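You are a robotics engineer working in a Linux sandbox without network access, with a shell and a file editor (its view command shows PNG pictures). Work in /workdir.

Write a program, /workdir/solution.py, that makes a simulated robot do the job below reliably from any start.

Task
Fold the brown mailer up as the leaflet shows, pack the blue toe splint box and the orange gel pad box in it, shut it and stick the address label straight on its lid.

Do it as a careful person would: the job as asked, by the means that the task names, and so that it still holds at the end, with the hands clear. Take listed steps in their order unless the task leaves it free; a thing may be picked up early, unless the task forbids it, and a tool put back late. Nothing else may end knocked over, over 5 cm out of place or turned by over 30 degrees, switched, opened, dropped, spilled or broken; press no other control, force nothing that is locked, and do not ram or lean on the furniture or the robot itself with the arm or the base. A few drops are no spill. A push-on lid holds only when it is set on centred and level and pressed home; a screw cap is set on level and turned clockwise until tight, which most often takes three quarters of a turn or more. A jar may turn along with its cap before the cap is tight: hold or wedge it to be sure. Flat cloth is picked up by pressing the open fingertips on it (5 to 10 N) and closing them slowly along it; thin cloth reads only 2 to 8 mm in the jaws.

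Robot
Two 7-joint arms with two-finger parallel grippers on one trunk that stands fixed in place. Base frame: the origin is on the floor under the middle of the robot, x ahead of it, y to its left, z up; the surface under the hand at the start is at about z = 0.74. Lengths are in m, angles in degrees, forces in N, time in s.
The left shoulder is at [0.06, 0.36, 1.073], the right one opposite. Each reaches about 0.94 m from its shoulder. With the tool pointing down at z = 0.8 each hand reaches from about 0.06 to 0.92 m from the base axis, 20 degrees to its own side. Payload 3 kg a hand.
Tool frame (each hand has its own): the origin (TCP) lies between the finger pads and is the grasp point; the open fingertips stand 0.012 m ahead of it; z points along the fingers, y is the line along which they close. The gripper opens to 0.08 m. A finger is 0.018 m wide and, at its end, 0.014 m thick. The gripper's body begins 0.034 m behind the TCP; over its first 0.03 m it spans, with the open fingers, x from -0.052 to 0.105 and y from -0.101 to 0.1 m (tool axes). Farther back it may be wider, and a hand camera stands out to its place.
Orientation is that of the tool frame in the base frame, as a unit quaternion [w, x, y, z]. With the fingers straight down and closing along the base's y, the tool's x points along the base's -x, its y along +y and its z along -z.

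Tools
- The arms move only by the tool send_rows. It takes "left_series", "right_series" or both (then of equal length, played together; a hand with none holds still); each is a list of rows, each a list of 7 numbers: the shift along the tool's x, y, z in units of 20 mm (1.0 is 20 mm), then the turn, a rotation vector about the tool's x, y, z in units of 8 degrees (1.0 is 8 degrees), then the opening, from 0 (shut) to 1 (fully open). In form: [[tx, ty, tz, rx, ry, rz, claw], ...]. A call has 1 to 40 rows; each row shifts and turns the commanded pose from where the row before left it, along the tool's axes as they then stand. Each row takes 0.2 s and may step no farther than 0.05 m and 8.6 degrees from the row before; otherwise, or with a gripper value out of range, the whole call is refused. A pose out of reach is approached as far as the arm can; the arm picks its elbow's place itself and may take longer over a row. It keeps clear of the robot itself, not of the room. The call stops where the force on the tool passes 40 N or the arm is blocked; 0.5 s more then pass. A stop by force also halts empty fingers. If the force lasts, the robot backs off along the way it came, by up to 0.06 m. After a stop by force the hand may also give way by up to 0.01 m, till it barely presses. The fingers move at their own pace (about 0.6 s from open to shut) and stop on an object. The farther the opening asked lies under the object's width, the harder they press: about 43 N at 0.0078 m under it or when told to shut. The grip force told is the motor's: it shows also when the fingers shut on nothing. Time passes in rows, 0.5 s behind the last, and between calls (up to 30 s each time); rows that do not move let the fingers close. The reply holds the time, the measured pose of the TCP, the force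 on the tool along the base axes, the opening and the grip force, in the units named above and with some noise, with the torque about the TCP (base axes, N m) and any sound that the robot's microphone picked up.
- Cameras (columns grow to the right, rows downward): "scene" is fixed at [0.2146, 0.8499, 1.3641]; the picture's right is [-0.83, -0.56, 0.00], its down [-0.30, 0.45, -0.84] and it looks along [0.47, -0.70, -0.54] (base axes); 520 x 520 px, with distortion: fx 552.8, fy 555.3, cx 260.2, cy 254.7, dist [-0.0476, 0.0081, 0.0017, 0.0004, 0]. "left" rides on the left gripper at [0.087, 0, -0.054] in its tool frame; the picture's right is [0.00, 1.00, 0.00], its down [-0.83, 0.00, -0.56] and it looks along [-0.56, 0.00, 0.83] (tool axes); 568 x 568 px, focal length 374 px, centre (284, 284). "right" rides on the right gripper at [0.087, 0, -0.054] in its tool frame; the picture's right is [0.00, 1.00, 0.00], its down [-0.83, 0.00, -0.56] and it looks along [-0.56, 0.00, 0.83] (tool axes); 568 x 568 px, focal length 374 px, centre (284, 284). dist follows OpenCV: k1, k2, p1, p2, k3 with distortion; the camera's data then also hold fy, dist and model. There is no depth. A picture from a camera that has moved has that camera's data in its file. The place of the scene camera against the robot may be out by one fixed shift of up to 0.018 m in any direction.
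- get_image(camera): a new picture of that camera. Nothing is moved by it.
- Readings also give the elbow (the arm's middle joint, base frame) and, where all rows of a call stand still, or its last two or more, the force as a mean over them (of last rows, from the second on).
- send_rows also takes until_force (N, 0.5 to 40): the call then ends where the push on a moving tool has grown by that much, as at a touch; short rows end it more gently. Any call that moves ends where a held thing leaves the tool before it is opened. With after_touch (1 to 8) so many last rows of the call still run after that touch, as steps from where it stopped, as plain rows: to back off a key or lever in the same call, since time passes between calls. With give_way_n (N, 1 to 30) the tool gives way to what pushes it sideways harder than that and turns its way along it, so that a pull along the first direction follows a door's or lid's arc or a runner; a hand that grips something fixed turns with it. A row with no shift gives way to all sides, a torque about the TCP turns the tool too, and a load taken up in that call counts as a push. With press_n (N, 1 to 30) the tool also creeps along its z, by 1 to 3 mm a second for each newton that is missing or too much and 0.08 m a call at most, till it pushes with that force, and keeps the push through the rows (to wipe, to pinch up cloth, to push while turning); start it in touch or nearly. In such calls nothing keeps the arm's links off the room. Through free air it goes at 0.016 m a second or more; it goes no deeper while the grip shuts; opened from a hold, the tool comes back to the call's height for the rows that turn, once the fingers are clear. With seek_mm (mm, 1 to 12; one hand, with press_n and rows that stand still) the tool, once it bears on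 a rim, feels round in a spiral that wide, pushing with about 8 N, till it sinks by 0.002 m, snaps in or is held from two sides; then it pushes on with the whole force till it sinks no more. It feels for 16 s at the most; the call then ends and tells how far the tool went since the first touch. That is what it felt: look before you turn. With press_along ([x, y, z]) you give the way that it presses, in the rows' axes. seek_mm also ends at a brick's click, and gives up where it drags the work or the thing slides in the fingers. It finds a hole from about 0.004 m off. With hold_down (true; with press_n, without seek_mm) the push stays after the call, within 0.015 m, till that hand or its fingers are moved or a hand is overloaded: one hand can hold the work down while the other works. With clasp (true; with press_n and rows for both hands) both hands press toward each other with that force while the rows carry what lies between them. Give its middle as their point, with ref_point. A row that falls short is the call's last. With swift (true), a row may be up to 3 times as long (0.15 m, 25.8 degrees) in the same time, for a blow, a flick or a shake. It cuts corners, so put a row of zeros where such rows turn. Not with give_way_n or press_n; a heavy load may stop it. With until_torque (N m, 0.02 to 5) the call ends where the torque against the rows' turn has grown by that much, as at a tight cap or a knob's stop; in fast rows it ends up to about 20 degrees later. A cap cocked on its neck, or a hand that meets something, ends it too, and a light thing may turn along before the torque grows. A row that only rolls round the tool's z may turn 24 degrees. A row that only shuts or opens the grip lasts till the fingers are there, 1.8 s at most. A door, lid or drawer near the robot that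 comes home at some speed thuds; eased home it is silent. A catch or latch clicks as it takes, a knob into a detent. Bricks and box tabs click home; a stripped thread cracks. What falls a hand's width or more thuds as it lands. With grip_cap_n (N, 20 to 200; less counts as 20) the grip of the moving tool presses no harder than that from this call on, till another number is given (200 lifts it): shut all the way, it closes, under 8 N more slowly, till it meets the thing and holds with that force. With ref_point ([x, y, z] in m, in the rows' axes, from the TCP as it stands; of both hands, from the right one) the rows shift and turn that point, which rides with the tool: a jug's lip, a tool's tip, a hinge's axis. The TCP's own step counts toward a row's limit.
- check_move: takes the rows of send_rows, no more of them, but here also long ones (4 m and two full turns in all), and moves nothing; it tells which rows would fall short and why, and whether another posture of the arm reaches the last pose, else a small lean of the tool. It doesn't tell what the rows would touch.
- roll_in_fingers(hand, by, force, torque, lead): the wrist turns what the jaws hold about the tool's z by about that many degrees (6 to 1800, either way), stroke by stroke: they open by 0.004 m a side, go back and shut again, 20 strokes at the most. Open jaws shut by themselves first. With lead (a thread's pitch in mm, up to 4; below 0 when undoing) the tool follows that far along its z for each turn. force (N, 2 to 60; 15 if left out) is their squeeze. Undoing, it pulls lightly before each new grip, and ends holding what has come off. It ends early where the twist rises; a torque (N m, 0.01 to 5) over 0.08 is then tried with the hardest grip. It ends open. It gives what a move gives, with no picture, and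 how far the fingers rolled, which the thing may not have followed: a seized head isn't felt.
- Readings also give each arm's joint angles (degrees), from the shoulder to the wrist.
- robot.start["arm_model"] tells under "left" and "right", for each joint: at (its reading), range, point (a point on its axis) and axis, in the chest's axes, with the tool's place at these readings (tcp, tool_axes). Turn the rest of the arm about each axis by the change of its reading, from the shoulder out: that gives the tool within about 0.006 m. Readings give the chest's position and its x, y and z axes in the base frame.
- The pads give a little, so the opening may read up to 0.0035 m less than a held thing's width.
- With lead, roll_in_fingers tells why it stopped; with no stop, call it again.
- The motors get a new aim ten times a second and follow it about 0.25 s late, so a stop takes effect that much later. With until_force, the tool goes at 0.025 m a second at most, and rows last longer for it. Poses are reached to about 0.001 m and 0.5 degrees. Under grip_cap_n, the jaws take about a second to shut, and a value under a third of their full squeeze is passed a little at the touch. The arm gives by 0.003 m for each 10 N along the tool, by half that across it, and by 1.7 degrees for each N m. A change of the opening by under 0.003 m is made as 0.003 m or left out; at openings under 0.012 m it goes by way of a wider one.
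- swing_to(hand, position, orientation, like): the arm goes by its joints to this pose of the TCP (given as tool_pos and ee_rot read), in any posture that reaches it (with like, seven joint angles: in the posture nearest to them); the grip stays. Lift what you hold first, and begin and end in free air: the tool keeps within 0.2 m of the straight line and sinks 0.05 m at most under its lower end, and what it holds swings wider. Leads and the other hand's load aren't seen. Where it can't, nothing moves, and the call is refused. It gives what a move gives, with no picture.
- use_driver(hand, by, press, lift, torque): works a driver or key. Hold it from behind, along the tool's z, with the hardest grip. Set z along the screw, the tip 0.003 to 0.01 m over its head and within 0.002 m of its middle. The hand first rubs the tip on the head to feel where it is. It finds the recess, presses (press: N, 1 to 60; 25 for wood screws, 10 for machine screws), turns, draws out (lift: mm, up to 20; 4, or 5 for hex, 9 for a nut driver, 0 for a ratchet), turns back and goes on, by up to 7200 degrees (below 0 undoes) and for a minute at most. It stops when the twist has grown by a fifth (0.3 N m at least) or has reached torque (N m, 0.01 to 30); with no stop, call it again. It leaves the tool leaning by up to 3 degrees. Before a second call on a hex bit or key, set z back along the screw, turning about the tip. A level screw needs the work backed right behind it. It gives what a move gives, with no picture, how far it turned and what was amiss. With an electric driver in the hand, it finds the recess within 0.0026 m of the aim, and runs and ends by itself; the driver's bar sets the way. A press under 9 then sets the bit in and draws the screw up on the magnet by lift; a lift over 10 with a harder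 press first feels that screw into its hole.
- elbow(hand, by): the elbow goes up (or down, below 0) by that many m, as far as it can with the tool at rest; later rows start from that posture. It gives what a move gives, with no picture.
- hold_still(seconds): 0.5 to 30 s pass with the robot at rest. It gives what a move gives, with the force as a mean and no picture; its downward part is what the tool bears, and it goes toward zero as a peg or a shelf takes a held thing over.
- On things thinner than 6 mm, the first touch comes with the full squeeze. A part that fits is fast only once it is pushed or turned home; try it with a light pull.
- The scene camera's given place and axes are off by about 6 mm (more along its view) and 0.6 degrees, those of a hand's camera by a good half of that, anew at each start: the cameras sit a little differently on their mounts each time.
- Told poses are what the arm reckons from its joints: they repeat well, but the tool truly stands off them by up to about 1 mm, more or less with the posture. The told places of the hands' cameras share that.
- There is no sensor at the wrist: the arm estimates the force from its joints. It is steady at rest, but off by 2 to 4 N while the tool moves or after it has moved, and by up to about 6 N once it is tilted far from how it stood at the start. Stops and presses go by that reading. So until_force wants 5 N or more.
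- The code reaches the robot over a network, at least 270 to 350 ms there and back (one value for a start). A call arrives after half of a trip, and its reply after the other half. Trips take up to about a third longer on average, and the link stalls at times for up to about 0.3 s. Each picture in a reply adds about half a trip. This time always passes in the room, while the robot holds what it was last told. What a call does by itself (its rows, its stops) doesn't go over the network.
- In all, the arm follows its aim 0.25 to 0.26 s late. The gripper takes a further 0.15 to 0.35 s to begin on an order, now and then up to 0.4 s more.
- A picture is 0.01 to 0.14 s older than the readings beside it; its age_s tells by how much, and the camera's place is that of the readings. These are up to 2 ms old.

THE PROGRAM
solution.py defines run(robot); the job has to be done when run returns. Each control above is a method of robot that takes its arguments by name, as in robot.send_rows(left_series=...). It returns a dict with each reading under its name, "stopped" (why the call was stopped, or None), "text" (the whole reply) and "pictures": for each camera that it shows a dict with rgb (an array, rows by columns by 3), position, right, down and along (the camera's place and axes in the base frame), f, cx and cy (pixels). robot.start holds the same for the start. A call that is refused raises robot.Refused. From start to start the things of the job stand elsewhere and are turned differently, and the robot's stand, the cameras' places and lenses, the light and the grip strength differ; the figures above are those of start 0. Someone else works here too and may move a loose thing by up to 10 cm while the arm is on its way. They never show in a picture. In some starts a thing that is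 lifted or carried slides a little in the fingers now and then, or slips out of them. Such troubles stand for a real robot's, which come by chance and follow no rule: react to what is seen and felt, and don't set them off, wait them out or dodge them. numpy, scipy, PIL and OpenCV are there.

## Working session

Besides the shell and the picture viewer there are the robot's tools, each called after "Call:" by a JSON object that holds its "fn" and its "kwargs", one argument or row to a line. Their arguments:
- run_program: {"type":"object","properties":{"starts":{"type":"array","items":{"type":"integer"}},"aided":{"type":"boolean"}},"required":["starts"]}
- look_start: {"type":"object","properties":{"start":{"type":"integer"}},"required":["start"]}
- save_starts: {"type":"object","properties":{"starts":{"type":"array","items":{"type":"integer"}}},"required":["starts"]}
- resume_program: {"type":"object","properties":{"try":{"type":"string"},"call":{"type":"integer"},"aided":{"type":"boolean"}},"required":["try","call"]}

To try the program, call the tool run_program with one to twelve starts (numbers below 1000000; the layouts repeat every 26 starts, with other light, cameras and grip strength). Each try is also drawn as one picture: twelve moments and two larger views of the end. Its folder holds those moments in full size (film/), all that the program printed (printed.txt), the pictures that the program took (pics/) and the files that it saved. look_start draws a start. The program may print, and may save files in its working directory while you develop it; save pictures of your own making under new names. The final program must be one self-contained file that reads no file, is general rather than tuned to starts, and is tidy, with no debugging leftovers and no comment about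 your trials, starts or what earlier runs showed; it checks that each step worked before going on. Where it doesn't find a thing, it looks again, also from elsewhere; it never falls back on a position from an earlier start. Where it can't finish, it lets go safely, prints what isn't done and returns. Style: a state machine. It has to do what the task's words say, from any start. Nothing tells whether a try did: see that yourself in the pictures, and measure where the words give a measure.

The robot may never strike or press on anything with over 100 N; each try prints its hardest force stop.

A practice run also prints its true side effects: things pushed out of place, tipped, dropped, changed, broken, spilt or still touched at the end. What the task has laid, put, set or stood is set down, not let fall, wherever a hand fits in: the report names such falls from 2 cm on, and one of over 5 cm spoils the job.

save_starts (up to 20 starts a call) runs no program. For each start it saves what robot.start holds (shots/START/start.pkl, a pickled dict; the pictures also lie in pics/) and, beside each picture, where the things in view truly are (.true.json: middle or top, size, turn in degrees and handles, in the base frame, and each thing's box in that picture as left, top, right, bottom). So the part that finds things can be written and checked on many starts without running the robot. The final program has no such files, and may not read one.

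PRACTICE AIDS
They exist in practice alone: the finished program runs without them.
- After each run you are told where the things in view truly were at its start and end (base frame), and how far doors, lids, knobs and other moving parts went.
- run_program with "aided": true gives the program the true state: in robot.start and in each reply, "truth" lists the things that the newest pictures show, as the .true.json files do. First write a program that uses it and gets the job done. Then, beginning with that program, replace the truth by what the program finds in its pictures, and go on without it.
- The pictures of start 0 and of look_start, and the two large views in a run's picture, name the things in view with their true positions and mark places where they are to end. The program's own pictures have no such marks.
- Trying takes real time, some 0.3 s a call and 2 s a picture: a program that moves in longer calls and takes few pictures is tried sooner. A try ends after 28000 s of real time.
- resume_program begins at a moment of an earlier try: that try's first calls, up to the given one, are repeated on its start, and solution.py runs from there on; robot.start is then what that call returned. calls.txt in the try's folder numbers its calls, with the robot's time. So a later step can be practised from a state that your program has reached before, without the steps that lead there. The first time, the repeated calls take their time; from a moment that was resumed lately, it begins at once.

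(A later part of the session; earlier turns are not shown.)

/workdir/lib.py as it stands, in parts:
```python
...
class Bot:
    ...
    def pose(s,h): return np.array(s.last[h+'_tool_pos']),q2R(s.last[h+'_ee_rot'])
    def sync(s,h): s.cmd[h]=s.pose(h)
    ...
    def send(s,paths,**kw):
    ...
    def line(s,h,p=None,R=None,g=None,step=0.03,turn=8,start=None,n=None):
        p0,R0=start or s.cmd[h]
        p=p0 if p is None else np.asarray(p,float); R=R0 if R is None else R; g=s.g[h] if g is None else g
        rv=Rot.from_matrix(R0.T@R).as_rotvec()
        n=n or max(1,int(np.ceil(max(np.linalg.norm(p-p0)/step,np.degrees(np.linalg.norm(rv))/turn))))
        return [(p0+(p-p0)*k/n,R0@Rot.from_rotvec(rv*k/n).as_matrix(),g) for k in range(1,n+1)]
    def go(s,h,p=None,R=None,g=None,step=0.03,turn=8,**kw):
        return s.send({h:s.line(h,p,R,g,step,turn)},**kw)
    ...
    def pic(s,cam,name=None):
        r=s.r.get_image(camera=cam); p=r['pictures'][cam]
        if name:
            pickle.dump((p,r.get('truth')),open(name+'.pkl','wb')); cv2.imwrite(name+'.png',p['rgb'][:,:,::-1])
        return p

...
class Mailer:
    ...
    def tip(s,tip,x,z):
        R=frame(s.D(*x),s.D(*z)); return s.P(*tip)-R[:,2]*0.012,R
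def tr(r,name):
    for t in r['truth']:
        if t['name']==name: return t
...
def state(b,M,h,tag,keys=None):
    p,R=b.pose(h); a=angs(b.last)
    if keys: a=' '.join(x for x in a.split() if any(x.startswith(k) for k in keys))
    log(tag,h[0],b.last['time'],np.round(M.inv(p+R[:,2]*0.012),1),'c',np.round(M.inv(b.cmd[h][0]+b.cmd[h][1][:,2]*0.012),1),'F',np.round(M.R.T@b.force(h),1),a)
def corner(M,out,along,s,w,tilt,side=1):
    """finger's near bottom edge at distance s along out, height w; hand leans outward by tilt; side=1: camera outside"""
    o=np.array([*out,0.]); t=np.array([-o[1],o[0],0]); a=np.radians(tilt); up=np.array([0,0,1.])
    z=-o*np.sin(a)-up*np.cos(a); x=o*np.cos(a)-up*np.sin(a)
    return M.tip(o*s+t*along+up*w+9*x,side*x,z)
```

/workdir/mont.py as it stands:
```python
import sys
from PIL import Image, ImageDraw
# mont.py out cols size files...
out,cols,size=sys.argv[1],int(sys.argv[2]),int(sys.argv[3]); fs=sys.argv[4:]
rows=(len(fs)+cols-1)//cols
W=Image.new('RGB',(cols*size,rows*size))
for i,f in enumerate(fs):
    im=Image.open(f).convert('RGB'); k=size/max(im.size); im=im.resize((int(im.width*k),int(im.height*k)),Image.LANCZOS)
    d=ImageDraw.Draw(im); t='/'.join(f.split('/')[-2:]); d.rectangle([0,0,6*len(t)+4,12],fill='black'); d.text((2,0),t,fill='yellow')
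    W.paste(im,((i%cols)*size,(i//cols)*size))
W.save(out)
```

View /workdir/tmp/a.png

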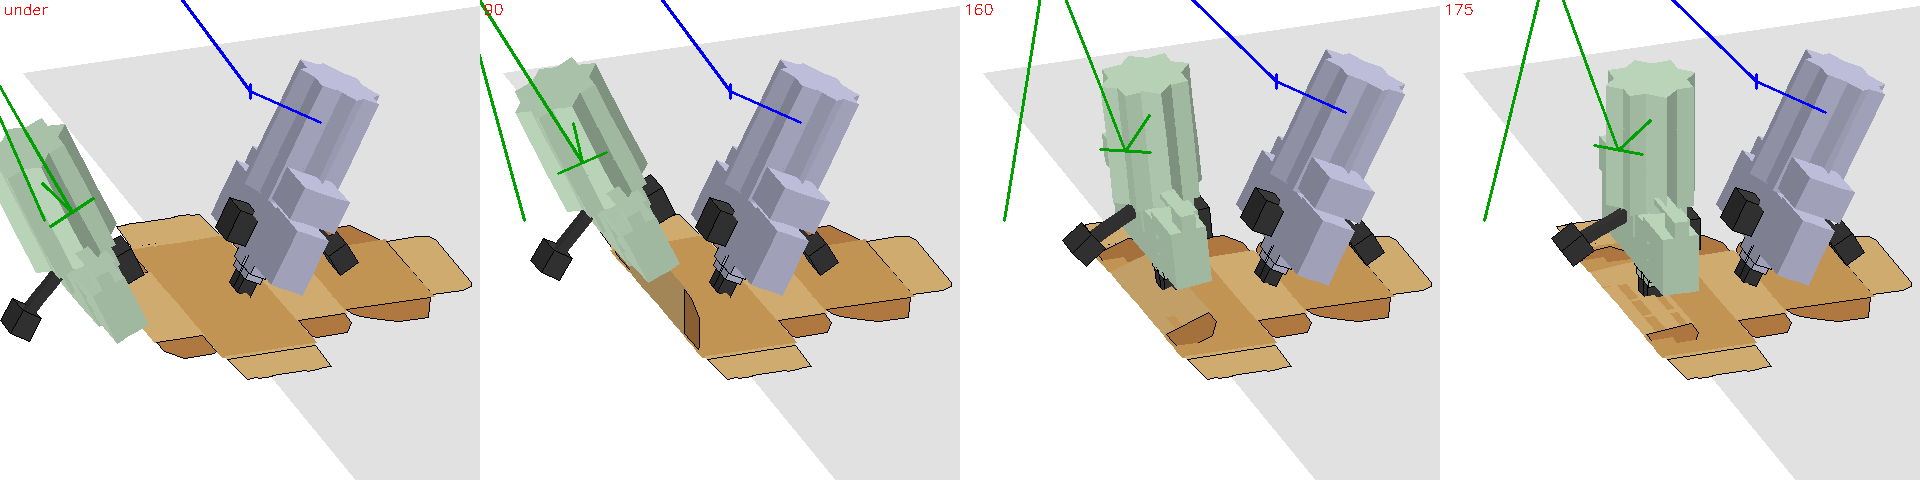

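```bash
cd /workdir && ls && cat lib.py && cat last.sh
```

```text
__pycache__
d1.py
geom.py
last.sh
lib.py
mont.py
pics
rect.py
runs
shots
solution.py
start0
tmp
import numpy as np, cv2, pickle
from scipy.spatial.transform import Rotation as Rot
np.set_printoptions(precision=4,suppress=True,linewidth=200)
def log(*a):
    with open('log.txt','a') as f: print(*a,file=f)
HANDS=('left','right')
def unit(v):
    v=np.asarray(v,float); return v/np.linalg.norm(v)
def rot(axis,deg): return Rot.from_rotvec(unit(axis)*np.radians(deg)).as_matrix()
def q2R(q): return Rot.from_quat([q[1],q[2],q[3],q[0]]).as_matrix()
def R2q(R):
    q=Rot.from_matrix(R).as_quat(); return [float(q[3]),float(q[0]),float(q[1]),float(q[2])]
DOWN=np.array([[-1.,0,0],[0,1,0],[0,0,-1]])
CAMP=np.array([0.087,0,-0.054])
CAMR=np.array([[0,1,0],unit([-0.827,0,-0.562]),unit([-0.562,0,0.827])]).T
def look_pose(eye,target,down):
    a=unit(np.subtract(target,eye)); d=np.asarray(down,float); d=unit(d-a*(d@a)); r=np.cross(d,a)
    R=np.array([r,d,a]).T@CAMR.T
    return np.asarray(eye)-R@CAMP,R
class Halt(Exception): pass
class Bot:
    def __init__(s,robot):
        s.r=robot; s.last=robot.start; s.cmd={}; s.n=0
        for h in HANDS: s.sync(h); 
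        s.g={h:min(1,s.last[h+'_opening']/0.08) for h in HANDS}
    def pose(s,h): return np.array(s.last[h+'_tool_pos']),q2R(s.last[h+'_ee_rot'])
    def sync(s,h): s.cmd[h]=s.pose(h)
    def force(s,h): return np.array(s.last[h+'_force'])
    def rows(s,h,poses):
        p,R=s.cmd[h]; out=[]
        for q,Q,g in poses:
            out.append([*(R.T@(q-p)/0.02),*(np.degrees(Rot.from_matrix(R.T@Q).as_rotvec())/8),float(np.clip(g,0,1))])
            p,R=q,Q
        return [[float(x) for x in r] for r in out]
    def send(s,paths,**kw):
        n=max(len(v) for v in paths.values())
        paths={h:list(v)+[v[-1]]*(n-len(v)) for h,v in paths.items()}
        for i in range(0,n,40):
            s.last=s.r.send_rows(**{h+'_series':s.rows(h,v[i:i+40]) for h,v in paths.items()},**kw)
            for h,v in paths.items():
                q,Q,g=v[i:i+40][-1]; s.cmd[h]=(q,Q); s.g[h]=g
            for k in s.last:
                if 'reach' in k: log('SHORT',k,s.last[k]); raise Halt(k)
            known=('left_','right_','chest','time','stopp','stops so','left joints','right joints')
            for l in s.last['text'].split('\n'):
                if not l.startswith(known): log('  TEXT',l[:200])
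            if s.last['stopped']:
                log('STOP',s.last['stopped'][:75])
                for h in paths: s.sync(h)
                if 'until_force' not in kw or 'limit' in s.last['stopped']: raise Halt(s.last['stopped'])
                return False
        if 'press_n' in kw:
            for h in paths: s.sync(h)
        return True
    def line(s,h,p=None,R=None,g=None,step=0.03,turn=8,start=None,n=None):
        p0,R0=start or s.cmd[h]
        p=p0 if p is None else np.asarray(p,float); R=R0 if R is None else R; g=s.g[h] if g is None else g
        rv=Rot.from_matrix(R0.T@R).as_rotvec()
        n=n or max(1,int(np.ceil(max(np.linalg.norm(p-p0)/step,np.degrees(np.linalg.norm(rv))/turn))))
        return [(p0+(p-p0)*k/n,R0@Rot.from_rotvec(rv*k/n).as_matrix(),g) for k in range(1,n+1)]
    def go(s,h,p=None,R=None,g=None,step=0.03,turn=8,**kw):
        return s.send({h:s.line(h,p,R,g,step,turn)},**kw)
    def show(s,h,tag=''):
        p,R=s.pose(h); q,Q=s.cmd[h]
        print(tag,h,'t',s.last['time'],'p',p,'err mm',np.round((p-q)*1000,1),'deg',round(np.degrees(Rot.from_matrix(Q.T@R).magnitude()),1),'F',s.force(h),'open',s.last[h+'_opening'],'J',s.last[h+'_joint angles'])
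    def pic(s,cam,name=None):
        r=s.r.get_image(camera=cam); p=r['pictures'][cam]
        if name:
            pickle.dump((p,r.get('truth')),open(name+'.pkl','wb')); cv2.imwrite(name+'.png',p['rgb'][:,:,::-1])
        return p

def frame(x,z):
    z=unit(z); x=np.asarray(x,float); x=unit(x-z*(x@z)); return np.array([x,np.cross(z,x),z]).T
class Mailer:
    def __init__(s,c,yaw): s.c=np.array([c[0],c[1],0.74]); s.yaw=yaw; s.R=rot([0,0,1],yaw)
    def P(s,u,v,w): return s.c+s.R@np.array([u,v,w])/1000
    def D(s,u,v,w): return s.R@np.array([u,v,w],float)
    def inv(s,p): return s.R.T@(p-s.c)*1000
    def tip(s,tip,x,z):
        R=frame(s.D(*x),s.D(*z)); return s.P(*tip)-R[:,2]*0.012,R
def tr(r,name):
    for t in r['truth']:
        if t['name']==name: return t
SH={'left':'L','right':'R','front':'f','back':'b','inner':'in','outer':'out','wall':'W','top':'top','ear':'E','lid':'lid','wing':'wing','tuck':'tuck','flap':''}
def angs(r):
    o=[]
    for t in sorted(r.get('truth',[]),key=lambda t:t['name']):
        if 'now' in t: o.append(''.join(SH.get(w,w) for w in t['name'].split()[2:])+'=%g'%t['now'])
        elif t['name']=='brown mailer': o.append('M%s y%g t%g'%(t['centre'],t['yaw'],t['tilt']))
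    return ' '.join(o)

def state(b,M,h,tag,keys=None):
    p,R=b.pose(h); a=angs(b.last)
    if keys: a=' '.join(x for x in a.split() if any(x.startswith(k) for k in keys))
    log(tag,h[0],b.last['time'],np.round(M.inv(p+R[:,2]*0.012),1),'c',np.round(M.inv(b.cmd[h][0]+b.cmd[h][1][:,2]*0.012),1),'F',np.round(M.R.T@b.force(h),1),a)
def corner(M,out,along,s,w,tilt,side=1):
    """finger's near bottom edge at distance s along out, height w; hand leans outward by tilt; side=1: camera outside"""
    o=np.array([*out,0.]); t=np.array([-o[1],o[0],0]); a=np.radians(tilt); up=np.array([0,0,1.])
    z=-o*np.sin(a)-up*np.cos(a); x=o*np.cos(a)-up*np.sin(a)
    return M.tip(o*s+t*along+up*w+9*x,side*x,z)
#!/bin/bash
cd /workdir; R=$(ls -d runs/* | tail -1); date; echo $R; cat $R/log.txt | cut -c1-${W:-220}; cd $R
[ $# -gt 0 ] && python3 ../../mont.py ../../tmp/a.png ${C:-3} ${S:-480} $(for a in "$@"; do ls $a; done) 2>&1 | tail -1
```

```bash
cd /workdir && cat geom.py && cat d1.py && cat solution.py
```

```text
"""offline geometry: hand, arm and mailer models (mm for the hand and mailer)"""
import numpy as np, cv2, pickle
from functools import lru_cache
from scipy.spatial.transform import Rotation as Rot
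from lib import rot, unit, frame, Mailer
I3=np.eye(3)
@lru_cache(None)
def hand_boxes(gap):
    B=[]
    def box(n,x,y,z,R=I3):
        lo=np.array([x[0],y[0],z[0]],float); hi=np.array([x[1],y[1],z[1]],float); B.append((n,(lo+hi)/2,abs(hi-lo)/2,R))
    for s,n in ((1,'+'),(-1,'-')):
        g=gap/2
        box('pad'+n,(-9,9),(s*g,s*(g+14.5)),(-7,12))
        box('fing'+n,(-10,10),(s*(g+2),s*(g+20)),(-16,-7))
        box('fing'+n,(-10.5,10.5),(s*(g+2),s*(g+26)),(-35,-16))
    box('body',(-21,21),(-102,102),(-104,-34)); box('body',(-26,26),(-60,60),(-104,-40)); box('body',(-32,32),(-32,32),(-112,-80))
    box('block',(-54,-28),(-19,19),(-83,-44))
    B.append(('cam',np.array([95.,0,-66]),np.array([15.,18,13]),rot([0,1,0],-34)))
    B.append(('stalk',np.array([56.,0,-83]),np.array([32.,6,6]),rot([0,1,0],-24)))
    for a in (0,45): B.append(('wrist',np.array([0.,0,-185]),np.array([38.,38,75]),rot([0,0,1],a)))
    box('bump',(-30,30),(0,90),(-152,-112)); box('cable',(-8,8),(-106,0),(-125,-104))
    return B
@lru_cache(None)
def hand_points(gap):
    P=[];N=[]
    for n,c,h,R in hand_boxes(gap):
        st=4 if n[:3] in('pad','fin') else 9
        g=[np.linspace(-x,x,max(2,int(2*x/st)+1)) for x in h]
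        X=np.stack(np.meshgrid(*g),-1).reshape(-1,3); X=X[(np.abs(X)>h-1e-6).any(1)]
        P.append(X@R.T+c); N+=[n]*len(X)
    return np.vstack(P),np.array(N)
def hand_sdf(X,gap):
    D=[]
    for n,c,h,R in hand_boxes(gap):
        q=np.abs((X-c)@R)-h; D.append(np.linalg.norm(np.maximum(q,0),axis=1)+np.minimum(q.max(1),0))
    return np.array(D)
def G(g): return int(round(g*80))
def hand_vs_points(pose,X):
    p,R,g=pose; D=hand_sdf((X-p)@R*1000,G(g)); i=np.unravel_index(D.argmin(),D.shape)
    return D[i],hand_boxes(G(g))[i[0]][0],i[1]
def hand_world(pose):
    p,R,g=pose; P,N=hand_points(G(g)); return p+P@R.T/1000,N
def hand_hand(a,b):
    X,N=hand_world(b); d,n,i=hand_vs_points(a,X); return d,n,N[i]
def hand_table(pose,edge):
    X,N=hand_world(pose); q=np.stack([edge-X[:,0],X[:,2]-0.74],1)*1000
    d=np.linalg.norm(np.maximum(q,0),axis=1)+np.minimum(q.max(1),0); return d.min(),N[d.argmin()]
# ---- mailer: name: parent, hinge point (flat uv), outward direction, polygon (flat uv)
def mirror(P): return [(-u,v) for u,v in P]
def rect(u0,u1,v0,v1): return [(u0,v0),(u1,v0),(u1,v1),(u0,v1)]
PAN={'base':(None,None,None,rect(-93.2,93.2,-56.5,56.5)),
 'fW':('base',(0,-56.5),(0,-1),rect(-90,90,-116.5,-56.5)),'bW':('base',(0,56.5),(0,1),rect(-90,90,56.5,117.9)),
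 'lid':('bW',(0,117.9),(0,1),rect(-82,82,117.9,227)),
 'tuck':('lid',(0,227),(0,1),[(-77.5,227),(77.5,227),(77.5,263),(72,276),(60,281),(-60,281),(-72,276),(-77.5,263)])}
EAR=[(0,2.5),(47,2.5),(51,6),(51,43),(26,57.5),(0,58)]
for s,n in ((1,'R'),(-1,'L')):
    m=lambda P:[(s*u,v) for u,v in P]
    PAN[n+'fE']=('fW',(s*89.9,0),(s,0),m([(89.9+a,-56.5-b) for a,b in EAR]))
    PAN[n+'bE']=('bW',(s*89.9,0),(s,0),m([(89.9+a,56.5+b) for a,b in EAR]))
    PAN[n+'lidwing']=('lid',(s*82,0),(s,0),m([(82+a,117.9+b) for a,b in [(0,2),(10,4),(22,11),(33,22),(44,37),(50,48),(51,84),(0,104)]]))
    PAN[n+'outW']=('base',(s*93.2,0),(s,0),m(rect(93.2,154.3,-57.5,57.5)))
    PAN[n+'Wtop']=(n+'outW',(s*154.3,0),(s,0),m(rect(154.3,161.1,-54,54)))
    PAN[n+'inW']=(n+'Wtop',(s*161.1,0),(s,0),m([(161.1,-54),(220,-51),(220,-40),(222.5,-39),(222.5,-21),(220,-20),(220,20),(222.5,21),(222.5,39),(220,40),(220,51),(161.1,54)]))
def panel_frames(A):
    T={'base':(I3,np.zeros(3))}
    for n,(par,h,o,P) in PAN.items():
        if par is None: continue
        R=rot([o[1],-o[0],0],A.get(n,0)); h=np.array([*h,1.5]); Rp,tp=T[par]; T[n]=(Rp@R,tp+Rp@(h-R@h))
    return T
def flat2box(A,n,u,v,w=1.5):
    R,t=panel_frames(A)[n]; return R@np.array([u,v,w])+t
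@lru_cache(None)
def panel_pts(n):
    P=np.array(PAN[n][3],float); o=[]
    for a,b in zip(P,np.roll(P,-1,0)): o+=list(np.linspace(a,b,int(np.linalg.norm(b-a)/2)+2))
    lo,hi=P.min(0),P.max(0)
    o+=[(u,v) for u in np.arange(lo[0],hi[0],5) for v in np.arange(lo[1],hi[1],5) if cv2.pointPolygonTest(P.astype(np.float32),(float(u),float(v)),False)>0]
    return np.c_[np.array(o),np.full(len(o),1.5)]
def hand_mailer(pose,M,A,lim=6):
    out=[]
    for n,(R,t) in panel_frames(A).items():
        X=M.c+(panel_pts(n)@R.T+t)@M.R.T/1000
        D=hand_sdf((X-pose[0])@pose[1]*1000,G(pose[2])).min(1)-1.45; seen={}
        for (bn,*_),d in zip(hand_boxes(G(pose[2])),D):
            bn=bn.rstrip('+-') if pose[2]<0.05 else bn
            if d<lim: seen[bn]=min(d,seen.get(bn,99))
        out+=['%s/%s%+.0f'%(bn,n,d) for bn,d in seen.items()]
    return out
# ---- arms
AM=pickle.load(open('/workdir/shots/0/start.pkl','rb'))['arm_model']; CH=np.array([0,0,1.073])
class Arm:
    def __init__(s,h):
        m=AM[h]; s.q0=np.radians(m['at']); s.lim=np.radians(m['range']); s.pt=np.array(m['point'])+CH; s.ax=np.array([unit(a) for a in m['axis']])
        s.tcp=np.array(m['tcp'])+CH; s.R=Rot.from_matrix(np.array(m['tool_axes']).T).as_matrix()
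    def fk(s,q):
        R=I3; t=np.zeros(3); P=[];A=[]
        Q=Rot.from_rotvec(s.ax*(q-s.q0)[:,None]).as_matrix()
        for i in range(7):
            P.append(R@s.pt[i]+t); A.append(R@s.ax[i]); t=t+R@(s.pt[i]-Q[i]@s.pt[i]); R=R@Q[i]
        return R@s.tcp+t,R@s.R,np.array(P),np.array(A)
    def ik(s,p,R,q,it=40):
        q=q.copy(); mid=s.lim.mean(1); half=(s.lim[:,1]-s.lim[:,0])/2
        for k in range(it):
            x,Q,P,A=s.fk(q); e=np.r_[p-x,0.3*Rot.from_matrix(R@Q.T).as_rotvec()]
            if np.linalg.norm(e)<2e-4 and k>1: break
            J=np.vstack([np.cross(A,x-P).T,0.3*A.T]); Jp=J.T@np.linalg.inv(J@J.T+2e-4*np.eye(6))
            z=(q-mid)/half; g=-0.3*z**7; g[2]-=0.03*q[2]
            dq=Jp@e+((np.eye(7)-Jp@J)@g if k<it-10 else 0); dq*=min(1,0.3/np.abs(dq).max()); q=np.clip(q+dq,s.lim[:,0],s.lim[:,1])
        return q,np.linalg.norm(e)*1000
    def caps(s,q):
        x,Q,P,A=s.fk(q); w=P[4]; j7=x-Q[:,2]*0.207; e=P[3]
        return [(P[0],e,0.075),(e,e*.35+w*.65,0.075),(e*.35+w*.65,w,0.06),(w-A[5]*0.03,w+A[5]*0.03,0.06),(w,j7,0.052)]
ARM={h:Arm(h) for h in('left','right')}
def caps_pts(c): return np.vstack([np.c_[np.linspace(a,b,8),np.full(8,r)] for a,b,r in c])
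def arm_arm(qs,poses):
    C={h:caps_pts(ARM[h].caps(qs[h])) for h in qs}; a,b=C['left'],C['right']
    d=(np.linalg.norm(a[:,None,:3]-b[None,:,:3],axis=2)-a[:,None,3]-b[None,:,3]).min()*1000
    for h,o in(('left','right'),('right','left')):
        p,R,g=poses[h]; d=min(d,(hand_sdf((C[o][:,:3]-p)@R*1000,G(g)).min(0)-C[o][:,3]*1000).min())
    return d
def arm_table(h,q,edge):
    C=caps_pts(ARM[h].caps(q))[8:]; return (C[:,2]-C[:,3]-0.74).min()*1000
def draw(M,A,poses,edge=0.4,qs=None,view=(-60,25),size=480,span=0.55,centre=(0,20,70),extra=()):
    az,el=np.radians(view); a=-(M.R@np.array([np.cos(el)*np.cos(az),np.cos(el)*np.sin(az),np.sin(el)])); r=unit(np.cross(a,[0,0,1])); d=np.cross(a,r); c=M.P(*centre)
    F=[]
    def quad(P,col,sub=4):
        P=np.array(P)
        if len(P)==4 and sub>1:
            t=np.linspace(0,1,sub+1); g=lambda i,j:(P[0]*(1-t[i])+P[1]*t[i])*(1-t[j])+(P[3]*(1-t[i])+P[2]*t[i])*t[j]
            for i in range(sub):
                for j in range(sub): F.append((np.array([g(i,j),g(i+1,j),g(i+1,j+1),g(i,j+1)]),col,0))
        else: F.append((P,col,1))
    for n,(R,t) in panel_frames(A).items():
        P=np.array(PAN[n][3]); quad(M.c+(np.c_[P,np.full(len(P),1.5)]@R.T+t)@M.R.T/1000,(90,160,210) if n in('base','lid') or 'out' in n else (70,130,190) if n[-1]=='E' or 'wing' in n else (120,185,225))
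    for h,(p,R,g) in poses.items():
        for n,cc,hh,Q in hand_boxes(G(g)):
            for ax in range(3):
                for sg in(-1,1):
                    o=[k for k in range(3) if k!=ax]; X=np.zeros((4,3)); X[:,ax]=sg; X[:,o]=[(-1,-1),(1,-1),(1,1),(-1,1)]
                    quad(p+((X*hh)@Q.T+cc)@R.T/1000,(60,60,60) if n[:3] in('pad','cam','blo','sta') else (230,200,200) if h=='left' else (200,230,200),3 if hh.max()>30 else 1)
    im=np.full((size,size,3),255,np.uint8); pr=lambda P:np.int32(np.c_[(P-c)@r,(P-c)@d]/span*size+size/2)
    cv2.fillPoly(im,[pr(np.array([[edge,-.6,.74],[edge,.7,.74],[1.1,.7,.74],[1.1,-.6,.74]]))],(225,225,225))
    for P,col,ol in sorted(F,key=lambda f:-(f[0].mean(0)@a)):
        n=np.cross(P[1]-P[0],P[2]-P[0]); k=0.6+0.4*abs(unit(n+1e-12)@unit([.3,.5,.8])); cv2.fillPoly(im,[pr(P)],tuple(float(x*k) for x in col))
        if ol: cv2.polylines(im,[pr(P)],True,(0,0,0),1)
    for h,q in (qs or {}).items():
        for p0,p1,rr in ARM[h].caps(q): u=pr(np.array([p0,p1])); cv2.line(im,tuple(map(int,u[0])),tuple(map(int,u[1])),(255,0,0) if h=='left' else (0,160,0),2)
    return im
class Dry:
    """follows key poses offline and reports clearances"""
    def __init__(s,M,edge):
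        s.M=M; s.edge=edge; s.q={h:ARM[h].q0.copy() for h in ARM}; s.pose={h:(*ARM[h].fk(s.q[h])[:2],1) for h in ARM}; s.A={}; s.ims=[]
    def step(s,tag,A=None,pic=None,quiet=False,**poses):
        s.A.update(A or {}); o=[]
        for h,(p,R,g) in poses.items():
            p0,R0,_=s.pose[h]; rv=Rot.from_matrix(R0.T@R).as_rotvec(); n=int(max(np.linalg.norm(p-p0)/0.04,np.linalg.norm(rv)/0.15))+1
            for k in range(1,n+1): s.q[h],e=ARM[h].ik(p0+(p-p0)*k/n,R0@Rot.from_rotvec(rv*k/n).as_matrix(),s.q[h])
            s.pose[h]=(p,R,g)
            if e>1: o.append('%s UNREACHED %.0f'%(h[0],e))
        d,a,b=hand_hand(s.pose['left'],s.pose['right'])
        if d<25: o.append('HH %s/%s %.0f'%(a,b,d))
        d=arm_arm(s.q,s.pose)
        if d<25: o.append('AA %.0f'%d)
        for h in ARM:
            c=hand_mailer(s.pose[h],s.M,s.A); d,n=hand_table(s.pose[h],s.edge)
            if d<6 and not(n[:3]=='pad' and d>1): c.append('%s/table%+.0f'%(n,d))
            if arm_table(h,s.q[h],s.edge)<10: c.append('ARM LOW')
            if c or h in poses: o.append(h[0].upper()+':'+' '.join(c)+(' J'+','.join('%.0f'%x for x in np.degrees(s.q[h])) if h in poses and not quiet else ''))
        print(tag,' | '.join(o))
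        if pic:
            im=draw(s.M,s.A,s.pose,s.edge,s.q,view=pic); cv2.putText(im,str(tag),(3,14),0,0.5,(0,0,255)); s.ims.append(im)
    def save(s,cols=4):
        ims=s.ims+[s.ims[0]*0]*(-len(s.ims)%cols); cv2.imwrite('/workdir/tmp/a.png',np.vstack([np.hstack(ims[i:i+cols]) for i in range(0,len(ims),cols)]))
from geom import *; from lib import *
M=Mailer([0.418,0.049],-89); D=Dry(M,0.40)
R=lambda *t: (*corner(M,(0,-1),0,*t),0); L=lambda *t: (*M.tip(t,(0,1,0),(0,-0.5,-1)),0)
def P(th,r=50):
    a=np.radians(th); return R(56.5+r*np.cos(a)+1.5*np.sin(a),1.5+r*np.sin(a)-1.5*np.cos(a),min(25,max(0,(170-th)*0.6)))
D.step('hold',left=L(0,20,7))
D.step('under',right=R(120,-15,25),pic=(-20,25))
for th in (0,30,60,90): D.step(th,{'fW':th},right=P(th),pic=(-20,25) if th==90 else None)
D.step('hold',left=L(0,100,7))
for th in (130,160,175): D.step(th,{'fW':th},right=P(th),pic=(-20,25) if th>150 else None)
D.save()
import sys,os,time; sys.path.insert(0,'/workdir')
from lib import *
def run(robot):
    b=Bot(robot); m=tr(b.last,'brown mailer'); M=Mailer(m['centre'],m['yaw'])
    K=['fW','M','t','RfE','LfE']
    def st(h,tag,k=K): state(b,M,h,tag,k)
    R=lambda *t: corner(M,(0,-1),65,*t); L=lambda *t: M.tip(t,(-1,0,0),(0.5,0,-1))
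    def hold(u,v):
        b.go('left',*L(*M.inv(b.pose('left')[0]+b.pose('left')[1][:,2]*0.012)[:2],15)); b.go('left',*L(u,v,10),step=0.015)
        b.send({'left':b.line('left',n=4)},press_n=25,hold_down=True); st('left','press')
    hold(-35,15)
    def P(th,r=50):
        a=np.radians(th); return R(56.5+r*np.cos(a)+1.5*np.sin(a),1.5+r*np.sin(a)-1.5*np.cos(a),min(30,max(0,(170-th)*0.6)))
    def arc(a,c,rs=None):
        n=max(1,int(abs(c-a)/8)); b.send({'right':[(*P(t),0) for t in np.linspace(a,c,n+1)[1:]]})
    b.go('right',*R(122,20,25),step=0.015); b.go('right',*R(120,-15,25),step=0.01);  b.go('right',*P(-12),step=0.01)
    cur=-12
    for th,hd,back in ((30,0,-8),(60,0,5),(90,0,20),(130,0,40),(160,0,55),(175,0,55),(175,0,55),(175,20,55)):
        if th==130: hold(-78,30)
        arc(cur,th); st('right','at%d'%th)
        if th==30 and tr(b.last,'brown mailer front wall')['now']<15: return
        if hd: b.last=robot.hold_still(seconds=hd); st('right','held')
        arc(th,back); cur=back; st('right','off')
    b.last=robot.hold_still(seconds=15); st('right','waited')
    b.pic('right','p00')
```

View /workdir/start0/pics/000_scene.png

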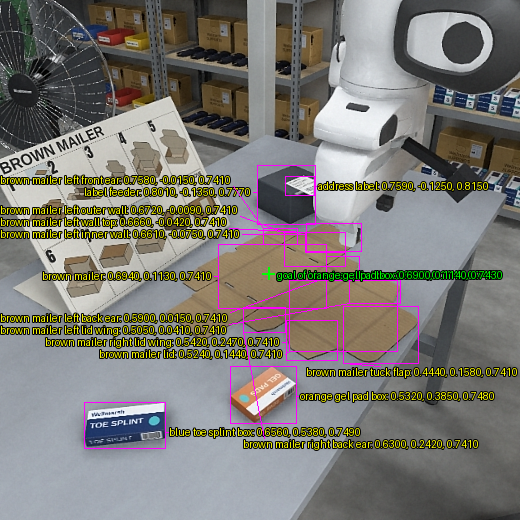

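```bash
cd /workdir && cat runs/009_start9/calls.txt | cut -c1-200 | sed -n 15,26p; cat runs/012_start9/calls.txt | cut -c1-200 | tail -22; cat > solution.py <<'E'
import sys,os,time; sys.path.insert(0,'/workdir')
from lib import *
def run(robot):
    b=Bot(robot); m=tr(b.last,'brown mailer'); M=Mailer(m['centre'],m['yaw'])
    K=['fW','M','t','RfE','LfE']
    def st(h,tag,k=K): state(b,M,h,tag,k)
    st('left','0'); st('right','0')
    R=lambda *t: corner(M,(0,-1),28,*t); L=lambda *t: M.tip(t,(0,1,0),(0,-0.5,-1))
    def up(h,z):
        p,Q=b.pose(h); b.sync(h); b.go(h,np.r_[p[:2],max(z,p[2])])
    up('left',0.85); up('right',0.85)
    b.go('right',*R(160,100,25),g=0)
    b.go('left',*L(0,25,60),g=0)
    b.go('left',*L(0,25,11),step=0.015)
    b.send({'left':b.line('left',n=4)},press_n=25,hold_down=True); st('left','press')
    def P(th,r=48):
        a=np.radians(th); return R(56.5+r*np.cos(a)+1.5*np.sin(a),1.5+r*np.sin(a)-1.5*np.cos(a),min(25,max(0,(170-th)*0.6)))
    def arc(a,c,rs=None):
        n=max(1,int(abs(c-a)/8)); b.send({'right':[(*P(t),0) for t in np.linspace(a,c,n+1)[1:]]})
    b.go('right',*R(126,20,25),step=0.02); b.go('right',*R(124,-15,25),step=0.01);  b.go('right',*P(-12),step=0.01)
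    cur=-12
    for th,hd,back in ((30,0,-8),(90,0,20),(120,0,115),(140,0,45),(160,0,55),(175,0,55),(175,0,55),(175,20,55)):
        arc(cur,th); st('right','at%d'%th)
        if th==30 and tr(b.last,'brown mailer front wall')['now']<15: return
        if th==120:
            b.sync('left'); b.go('left',*L(0,60,40)); b.go('left',*L(0,160,40)); b.go('left',*L(0,160,11),step=0.015)
            b.send({'left':b.line('left',n=4)},press_n=20,hold_down=True); st('left','press')
        if hd: b.last=robot.hold_still(seconds=hd); st('right','held')
        arc(th,back); cur=back; st('right','off')
    b.last=robot.hold_still(seconds=15); st('right','waited')
    b.pic('right','p00')
E
```

```text
15 26.6 s send_rows
16 27.7 s send_rows
17 29.2 s send_rows
18 32.4 s send_rows
19 33.9 s send_rows
20 36.0 s send_rows
21 37.9 s send_rows
24 45.7 s send_rows
25 47.4 s send_rows
26 49.0 s send_rows
27 50.9 s send_rows
28 52.3 s send_rows
29 54.6 s send_rows
30 56.7 s send_rows
31 59.5 s send_rows
32 61.8 s send_rows
33 65.1 s send_rows
34 67.9 s send_rows
35 71.4 s send_rows
36 74.7 s send_rows
37 78.1 s send_rows
38 81.9 s send_rows
39 86.3 s send_rows
40 90.8 s send_rows
41 95.3 s send_rows
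42 116.2 s hold_still
43 120.6 s send_rows
44 141.5 s hold_still
45 141.8 s get_image
```

Call:
{"fn": "resume_program", "kwargs": {
  "try": "009_start9",
  "call": 21,
  "aided": true
}}

```text
start 9: the program crashed; ended at 61 s after 11 calls; force stops 1, the hardest at 40 N; side effects: parcel is still touched; picture: runs/016_start9/film.png
truly, at the start (base frame, m): brown mailer middle [0.536, 0.162, 0.741], turned -81.0 degrees; blue toe splint box middle [0.604, 0.457, 0.749], turned 46.0 degrees; brown mailer inside top [0.54, 0.163, 0.743], turned -81.0 degrees; orange gel pad box middle [0.804, 0.395, 0.748], turned 15.0 degrees; address label middle [0.719, -0.194, 0.815], turned -58.0 degrees; brown mailer left inner wall middle [0.507, 0.351, 0.741], turned to 0.0 degrees (shut 90.0, open 0.0); brown mailer left wall top middle [0.512, 0.318, 0.741], turned to 0.0 degrees (shut 90.0, open 0.0); brown mailer left outer wall middle [0.517, 0.285, 0.741], turned to -0.0 degrees (shut 90.0, open 0.0); brown mailer left back ear middle [0.603, 0.289, 0.741], turned to 0.0 degrees (shut 90.0, open 0.0); brown mailer left front ear middle [0.434, 0.263, 0.741], turned to -0.0 degrees (shut 90.0, open 0.0); brown mailer right inner wall middle [0.565, -0.027, 0.741], turned to 0.0 degrees (shut 90.0, open 0.0); brown mailer right wall top middle [0.56, 0.006, 0.741], turned to 0.0 degrees (shut 90.0, open 0.0); brown mailer right outer wall middle [0.555, 0.04, 0.741], turned to -0.0 degrees (shut 90.0, open 0.0); brown mailer right back ear middle [0.638, 0.062, 0.741], turned to 0.0 degrees (shut 90.0, open 0.0); brown mailer left lid wing middle [0.691, 0.292, 0.741], turned to 0.0 degrees (shut 90.0, open 0.0); label feeder middle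 [0.755, -0.172, 0.777], turned -58.0 degrees
truly, at the end (base frame, m): brown mailer middle [0.423, 0.049, 0.742], turned -88.0 degrees; brown mailer inside top [0.427, 0.049, 0.743], turned -88.0 degrees; orange gel pad box middle [0.804, 0.395, 0.748], turned 15.0 degrees; address label middle [0.719, -0.194, 0.815], turned -58.0 degrees; brown mailer front wall middle [0.337, 0.046, 0.747], turned to 11.4 degrees (shut 90.0, open 0.0); brown mailer back wall middle [0.51, 0.051, 0.742], turned to -0.0 degrees (shut 90.0, open 0.0); brown mailer right front ear middle [0.341, -0.069, 0.747], turned to 0.0 degrees (shut 90.0, open 0.0); brown mailer left outer wall middle [0.419, 0.173, 0.742], turned to 0.0 degrees (shut 90.0, open 0.0); brown mailer right outer wall middle [0.426, -0.075, 0.742], turned to -0.0 degrees (shut 90.0, open 0.0); brown mailer left back ear middle [0.505, 0.166, 0.742], turned to 0.1 degrees (shut 90.0, open 0.0); brown mailer right back ear middle [0.512, -0.064, 0.742], turned to 0.0 degrees (shut 90.0, open 0.0); brown mailer lid middle [0.595, 0.054, 0.742], turned to 0.0 degrees (shut 90.0, open 0.0); brown mailer left front ear middle [0.334, 0.161, 0.747], turned to 0.0 degrees (shut 90.0, open 0.0); brown mailer left wall top middle [0.418, 0.206, 0.742], turned to 0.0 degrees (shut 90.0, open 0.0); brown mailer right wall top middle [0.427, -0.109, 0.742], turned to 0.0 degrees (shut 90.0, open 0.0); brown mailer left lid wing middle [0.592, 0.158, 0.742], turned to 0.0 degrees (shut 90.0, open 0.0)
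truly, parts that move: brown mailer left inner wall turns from 90 (shut) to 0 (open) degrees: 0 at the start, 0 to 0 on the way, 0 at the end; brown mailer left wall top turns from 90 (shut) to 0 (open) degrees: 0 at the start, 0 to 0 on the way, 0 at the end; brown mailer left outer wall turns from 90 (shut) to 0 (open) degrees: -0 at the start, -0 to -0 on the way, 0 at the end; brown mailer left back ear turns from 90 (shut) to 0 (open) degrees: 0 at the start, 0 to 0.1 on the way, 0.1 at the end; brown mailer left front ear turns from 90 (shut) to 0 (open) degrees: -0 at the start, -0 to -0 on the way, 0 at the end; brown mailer right inner wall turns from 90 (shut) to 0 (open) degrees: 0 at the start, 0 to 0 on the way, 0 at the end; brown mailer right wall top turns from 90 (shut) to 0 (open) degrees: 0 at the start, 0 to 0 on the way, 0 at the end; brown mailer right outer wall turns from 90 (shut) to 0 (open) degrees: -0 at the start, -0 to -0 on the way, -0 at the end
Traceback (most recent call last):
  File "solution.py", line 29, in run
    arc(th,back); cur=back; st('right','off')
    ~~~^^^^^^^^^
  File "solution.py", line 19, in arc
    n=max(1,int(abs(c-a)/8)); b.send({'right':[(*P(t),0) for t in np.linspace(a,c,n+1)[1:]]})
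                              ~~~~~~^^^^^^^^^^^^^^^^^^^^^^^^^^^^^^^^^^^^^^^^^^^^^^^^^^^^^^^^^
  File "/workdir/lib.py", line 50, in send
    if 'until_force' not in kw or 'limit' in s.last['stopped']: raise Halt(s.last['stopped'])
                                                                ^^^^^^^^^^^^^^^^^^^^^^^^^^^^^
lib.Halt: stopped in row 4 (left hand): the force on the tool passed its limit at 40 N (the readings are from after the stop); the commanded pose is now the measured one
```

```bash
cd /workdir && ./last.sh
```

```text
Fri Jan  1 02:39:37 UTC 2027
runs/016_start9
0 l 37.9 [-60.1  28.2   5.6] c [-60.1  28.2   5.6] F [-3.1  0.6  9.7] M[0.418, t0 fW=0 LfE=0 RfE=0
0 r 37.9 [245.6 -34.1   4.5] c [245.6 -34.1   4.5] F [-0.  -1.6  0.7] M[0.418, t0 fW=0 LfE=0 RfE=0
press l 52.4 [ 0.4 24.   6.7] c [ 0.4 24.   6.7] F [-6.1  6.  24.6] M[0.418, t0 fW=0 LfE=0 RfE=0
at30 r 59.2 [  29.4 -108.6   20.2] c [  28.  -107.    20.4] F [-0.3 -3.1 -2.9] M[0.42, t0 fW=32.9 LfE=0 RfE=0
STOP stopped in row 4 (left hand): the force on the tool passed its limit at 40 
```

```bash
cd /workdir && python3 - <<'E'
s=open('solution.py').read()
s=s.replace("b.send({'left':b.line('left',n=4)},press_n=25,hold_down=True)","b.send({'left':b.line('left',n=4)},press_n=18,hold_down=True,press_along=[float(x) for x in b.cmd['left'][1].T@[0,0,-1]])")
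s=s.replace("b.send({'left':b.line('left',n=4)},press_n=20,hold_down=True)","b.send({'left':b.line('left',n=4)},press_n=18,hold_down=True,press_along=[float(x) for x in b.cmd['left'][1].T@[0,0,-1]])")
s=s.replace("arc(cur,th); st('right','at%d'%th)","arc(cur,th); st('right','at%d'%th); st('left','  ',['M'])")
open('solution.py','w').write(s)
E
```

```text
(no output)
```

Call:
{"fn": "resume_program", "kwargs": {
  "try": "009_start9",
  "call": 21,
  "aided": true
}}

```text
start 9: the program crashed; ended at 85 s after 22 calls; force stops 1, the hardest at 43 N; side effects: parcel front is still touched; parcel back is still touched; picture: runs/017_start9/film.png
truly, at the start (base frame, m): brown mailer middle [0.536, 0.162, 0.741], turned -81.0 degrees; blue toe splint box middle [0.604, 0.457, 0.749], turned 46.0 degrees; brown mailer inside top [0.54, 0.163, 0.743], turned -81.0 degrees; orange gel pad box middle [0.804, 0.395, 0.748], turned 15.0 degrees; address label middle [0.719, -0.194, 0.815], turned -58.0 degrees; brown mailer left inner wall middle [0.507, 0.351, 0.741], turned to 0.0 degrees (shut 90.0, open 0.0); brown mailer left wall top middle [0.512, 0.318, 0.741], turned to 0.0 degrees (shut 90.0, open 0.0); brown mailer left outer wall middle [0.517, 0.285, 0.741], turned to -0.0 degrees (shut 90.0, open 0.0); brown mailer left back ear middle [0.603, 0.289, 0.741], turned to 0.0 degrees (shut 90.0, open 0.0); brown mailer left front ear middle [0.434, 0.263, 0.741], turned to -0.0 degrees (shut 90.0, open 0.0); brown mailer right inner wall middle [0.565, -0.027, 0.741], turned to 0.0 degrees (shut 90.0, open 0.0); brown mailer right wall top middle [0.56, 0.006, 0.741], turned to 0.0 degrees (shut 90.0, open 0.0); brown mailer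 right outer wall middle [0.555, 0.04, 0.741], turned to -0.0 degrees (shut 90.0, open 0.0); brown mailer right back ear middle [0.638, 0.062, 0.741], turned to 0.0 degrees (shut 90.0, open 0.0); brown mailer left lid wing middle [0.691, 0.292, 0.741], turned to 0.0 degrees (shut 90.0, open 0.0); label feeder middle [0.755, -0.172, 0.777], turned -58.0 degrees
truly, at the end (base frame, m): brown mailer middle [0.484, 0.049, 0.742], turned -89.0 degrees; blue toe splint box middle [0.604, 0.457, 0.749], turned 46.0 degrees; brown mailer inside top [0.488, 0.049, 0.743], turned -89.0 degrees; orange gel pad box middle [0.804, 0.395, 0.748], turned 15.0 degrees; address label middle [0.719, -0.194, 0.815], turned -58.0 degrees; brown mailer back wall middle [0.571, 0.05, 0.741], turned to 0.0 degrees (shut 90.0, open 0.0); brown mailer front wall middle [0.412, 0.047, 0.768], turned to 60.0 degrees (shut 90.0, open 0.0); brown mailer lid middle [0.656, 0.052, 0.742], turned to 0.1 degrees (shut 90.0, open 0.0); brown mailer right front ear middle [0.415, -0.068, 0.767], turned to 0.0 degrees (shut 90.0, open 0.0); brown mailer left back ear middle [0.567, 0.165, 0.742], turned to 0.1 degrees (shut 90.0, open 0.0); brown mailer right back ear middle [0.572, -0.064, 0.742], turned to 0.1 degrees (shut 90.0, open 0.0); brown mailer left lid wing middle [0.655, 0.157, 0.742], turned to 0.1 degrees (shut 90.0, open 0.0); brown mailer right lid wing middle [0.659, -0.052, 0.742], turned to 0.1 degrees (shut 90.0, open 0.0); brown mailer right outer wall middle [0.486, -0.075, 0.742], turned to 0.2 degrees (shut 90.0, open 0.0); brown mailer tuck flap middle [0.738, 0.054, 0.742], turned to 0.0 degrees (shut 90.0, open 0.0); brown mailer left outer wall middle [0.481, 0.173,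 0.742], turned to 0.3 degrees (shut 90.0, open 0.0)
truly, parts that move: brown mailer left inner wall turns from 90 (shut) to 0 (open) degrees: 0 at the start, 0 to 0 on the way, 0 at the end; brown mailer left wall top turns from 90 (shut) to 0 (open) degrees: 0 at the start, 0 to 0 on the way, 0 at the end; brown mailer left outer wall turns from 90 (shut) to 0 (open) degrees: -0 at the start, -0 to 0.8 on the way, 0.3 at the end; brown mailer left back ear turns from 90 (shut) to 0 (open) degrees: 0 at the start, 0 to 0.1 on the way, 0.1 at the end; brown mailer left front ear turns from 90 (shut) to 0 (open) degrees: -0 at the start, -0 to -0 on the way, 0 at the end; brown mailer right inner wall turns from 90 (shut) to 0 (open) degrees: 0 at the start, 0 to 0 on the way, 0 at the end; brown mailer right wall top turns from 90 (shut) to 0 (open) degrees: 0 at the start, 0 to 0 on the way, -0 at the end; brown mailer right outer wall turns from 90 (shut) to 0 (open) degrees: -0 at the start, -0 to 0.8 on the way, 0.2 at the end
Traceback (most recent call last):
  File "solution.py", line 23, in run
    arc(cur,th); st('right','at%d'%th); st('left','  ',['M'])
    ~~~^^^^^^^^
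  File "solution.py", line 19, in arc
    n=max(1,int(abs(c-a)/8)); b.send({'right':[(*P(t),0) for t in np.linspace(a,c,n+1)[1:]]})
                              ~~~~~~^^^^^^^^^^^^^^^^^^^^^^^^^^^^^^^^^^^^^^^^^^^^^^^^^^^^^^^^^
  File "/workdir/lib.py", line 43, in send
    if 'reach' in k: log('SHORT',k,s.last[k]); raise Halt(k)
                                               ^^^^^^^^^^^^^
lib.Halt: right hand out of reach, approached as far as the arm can
```

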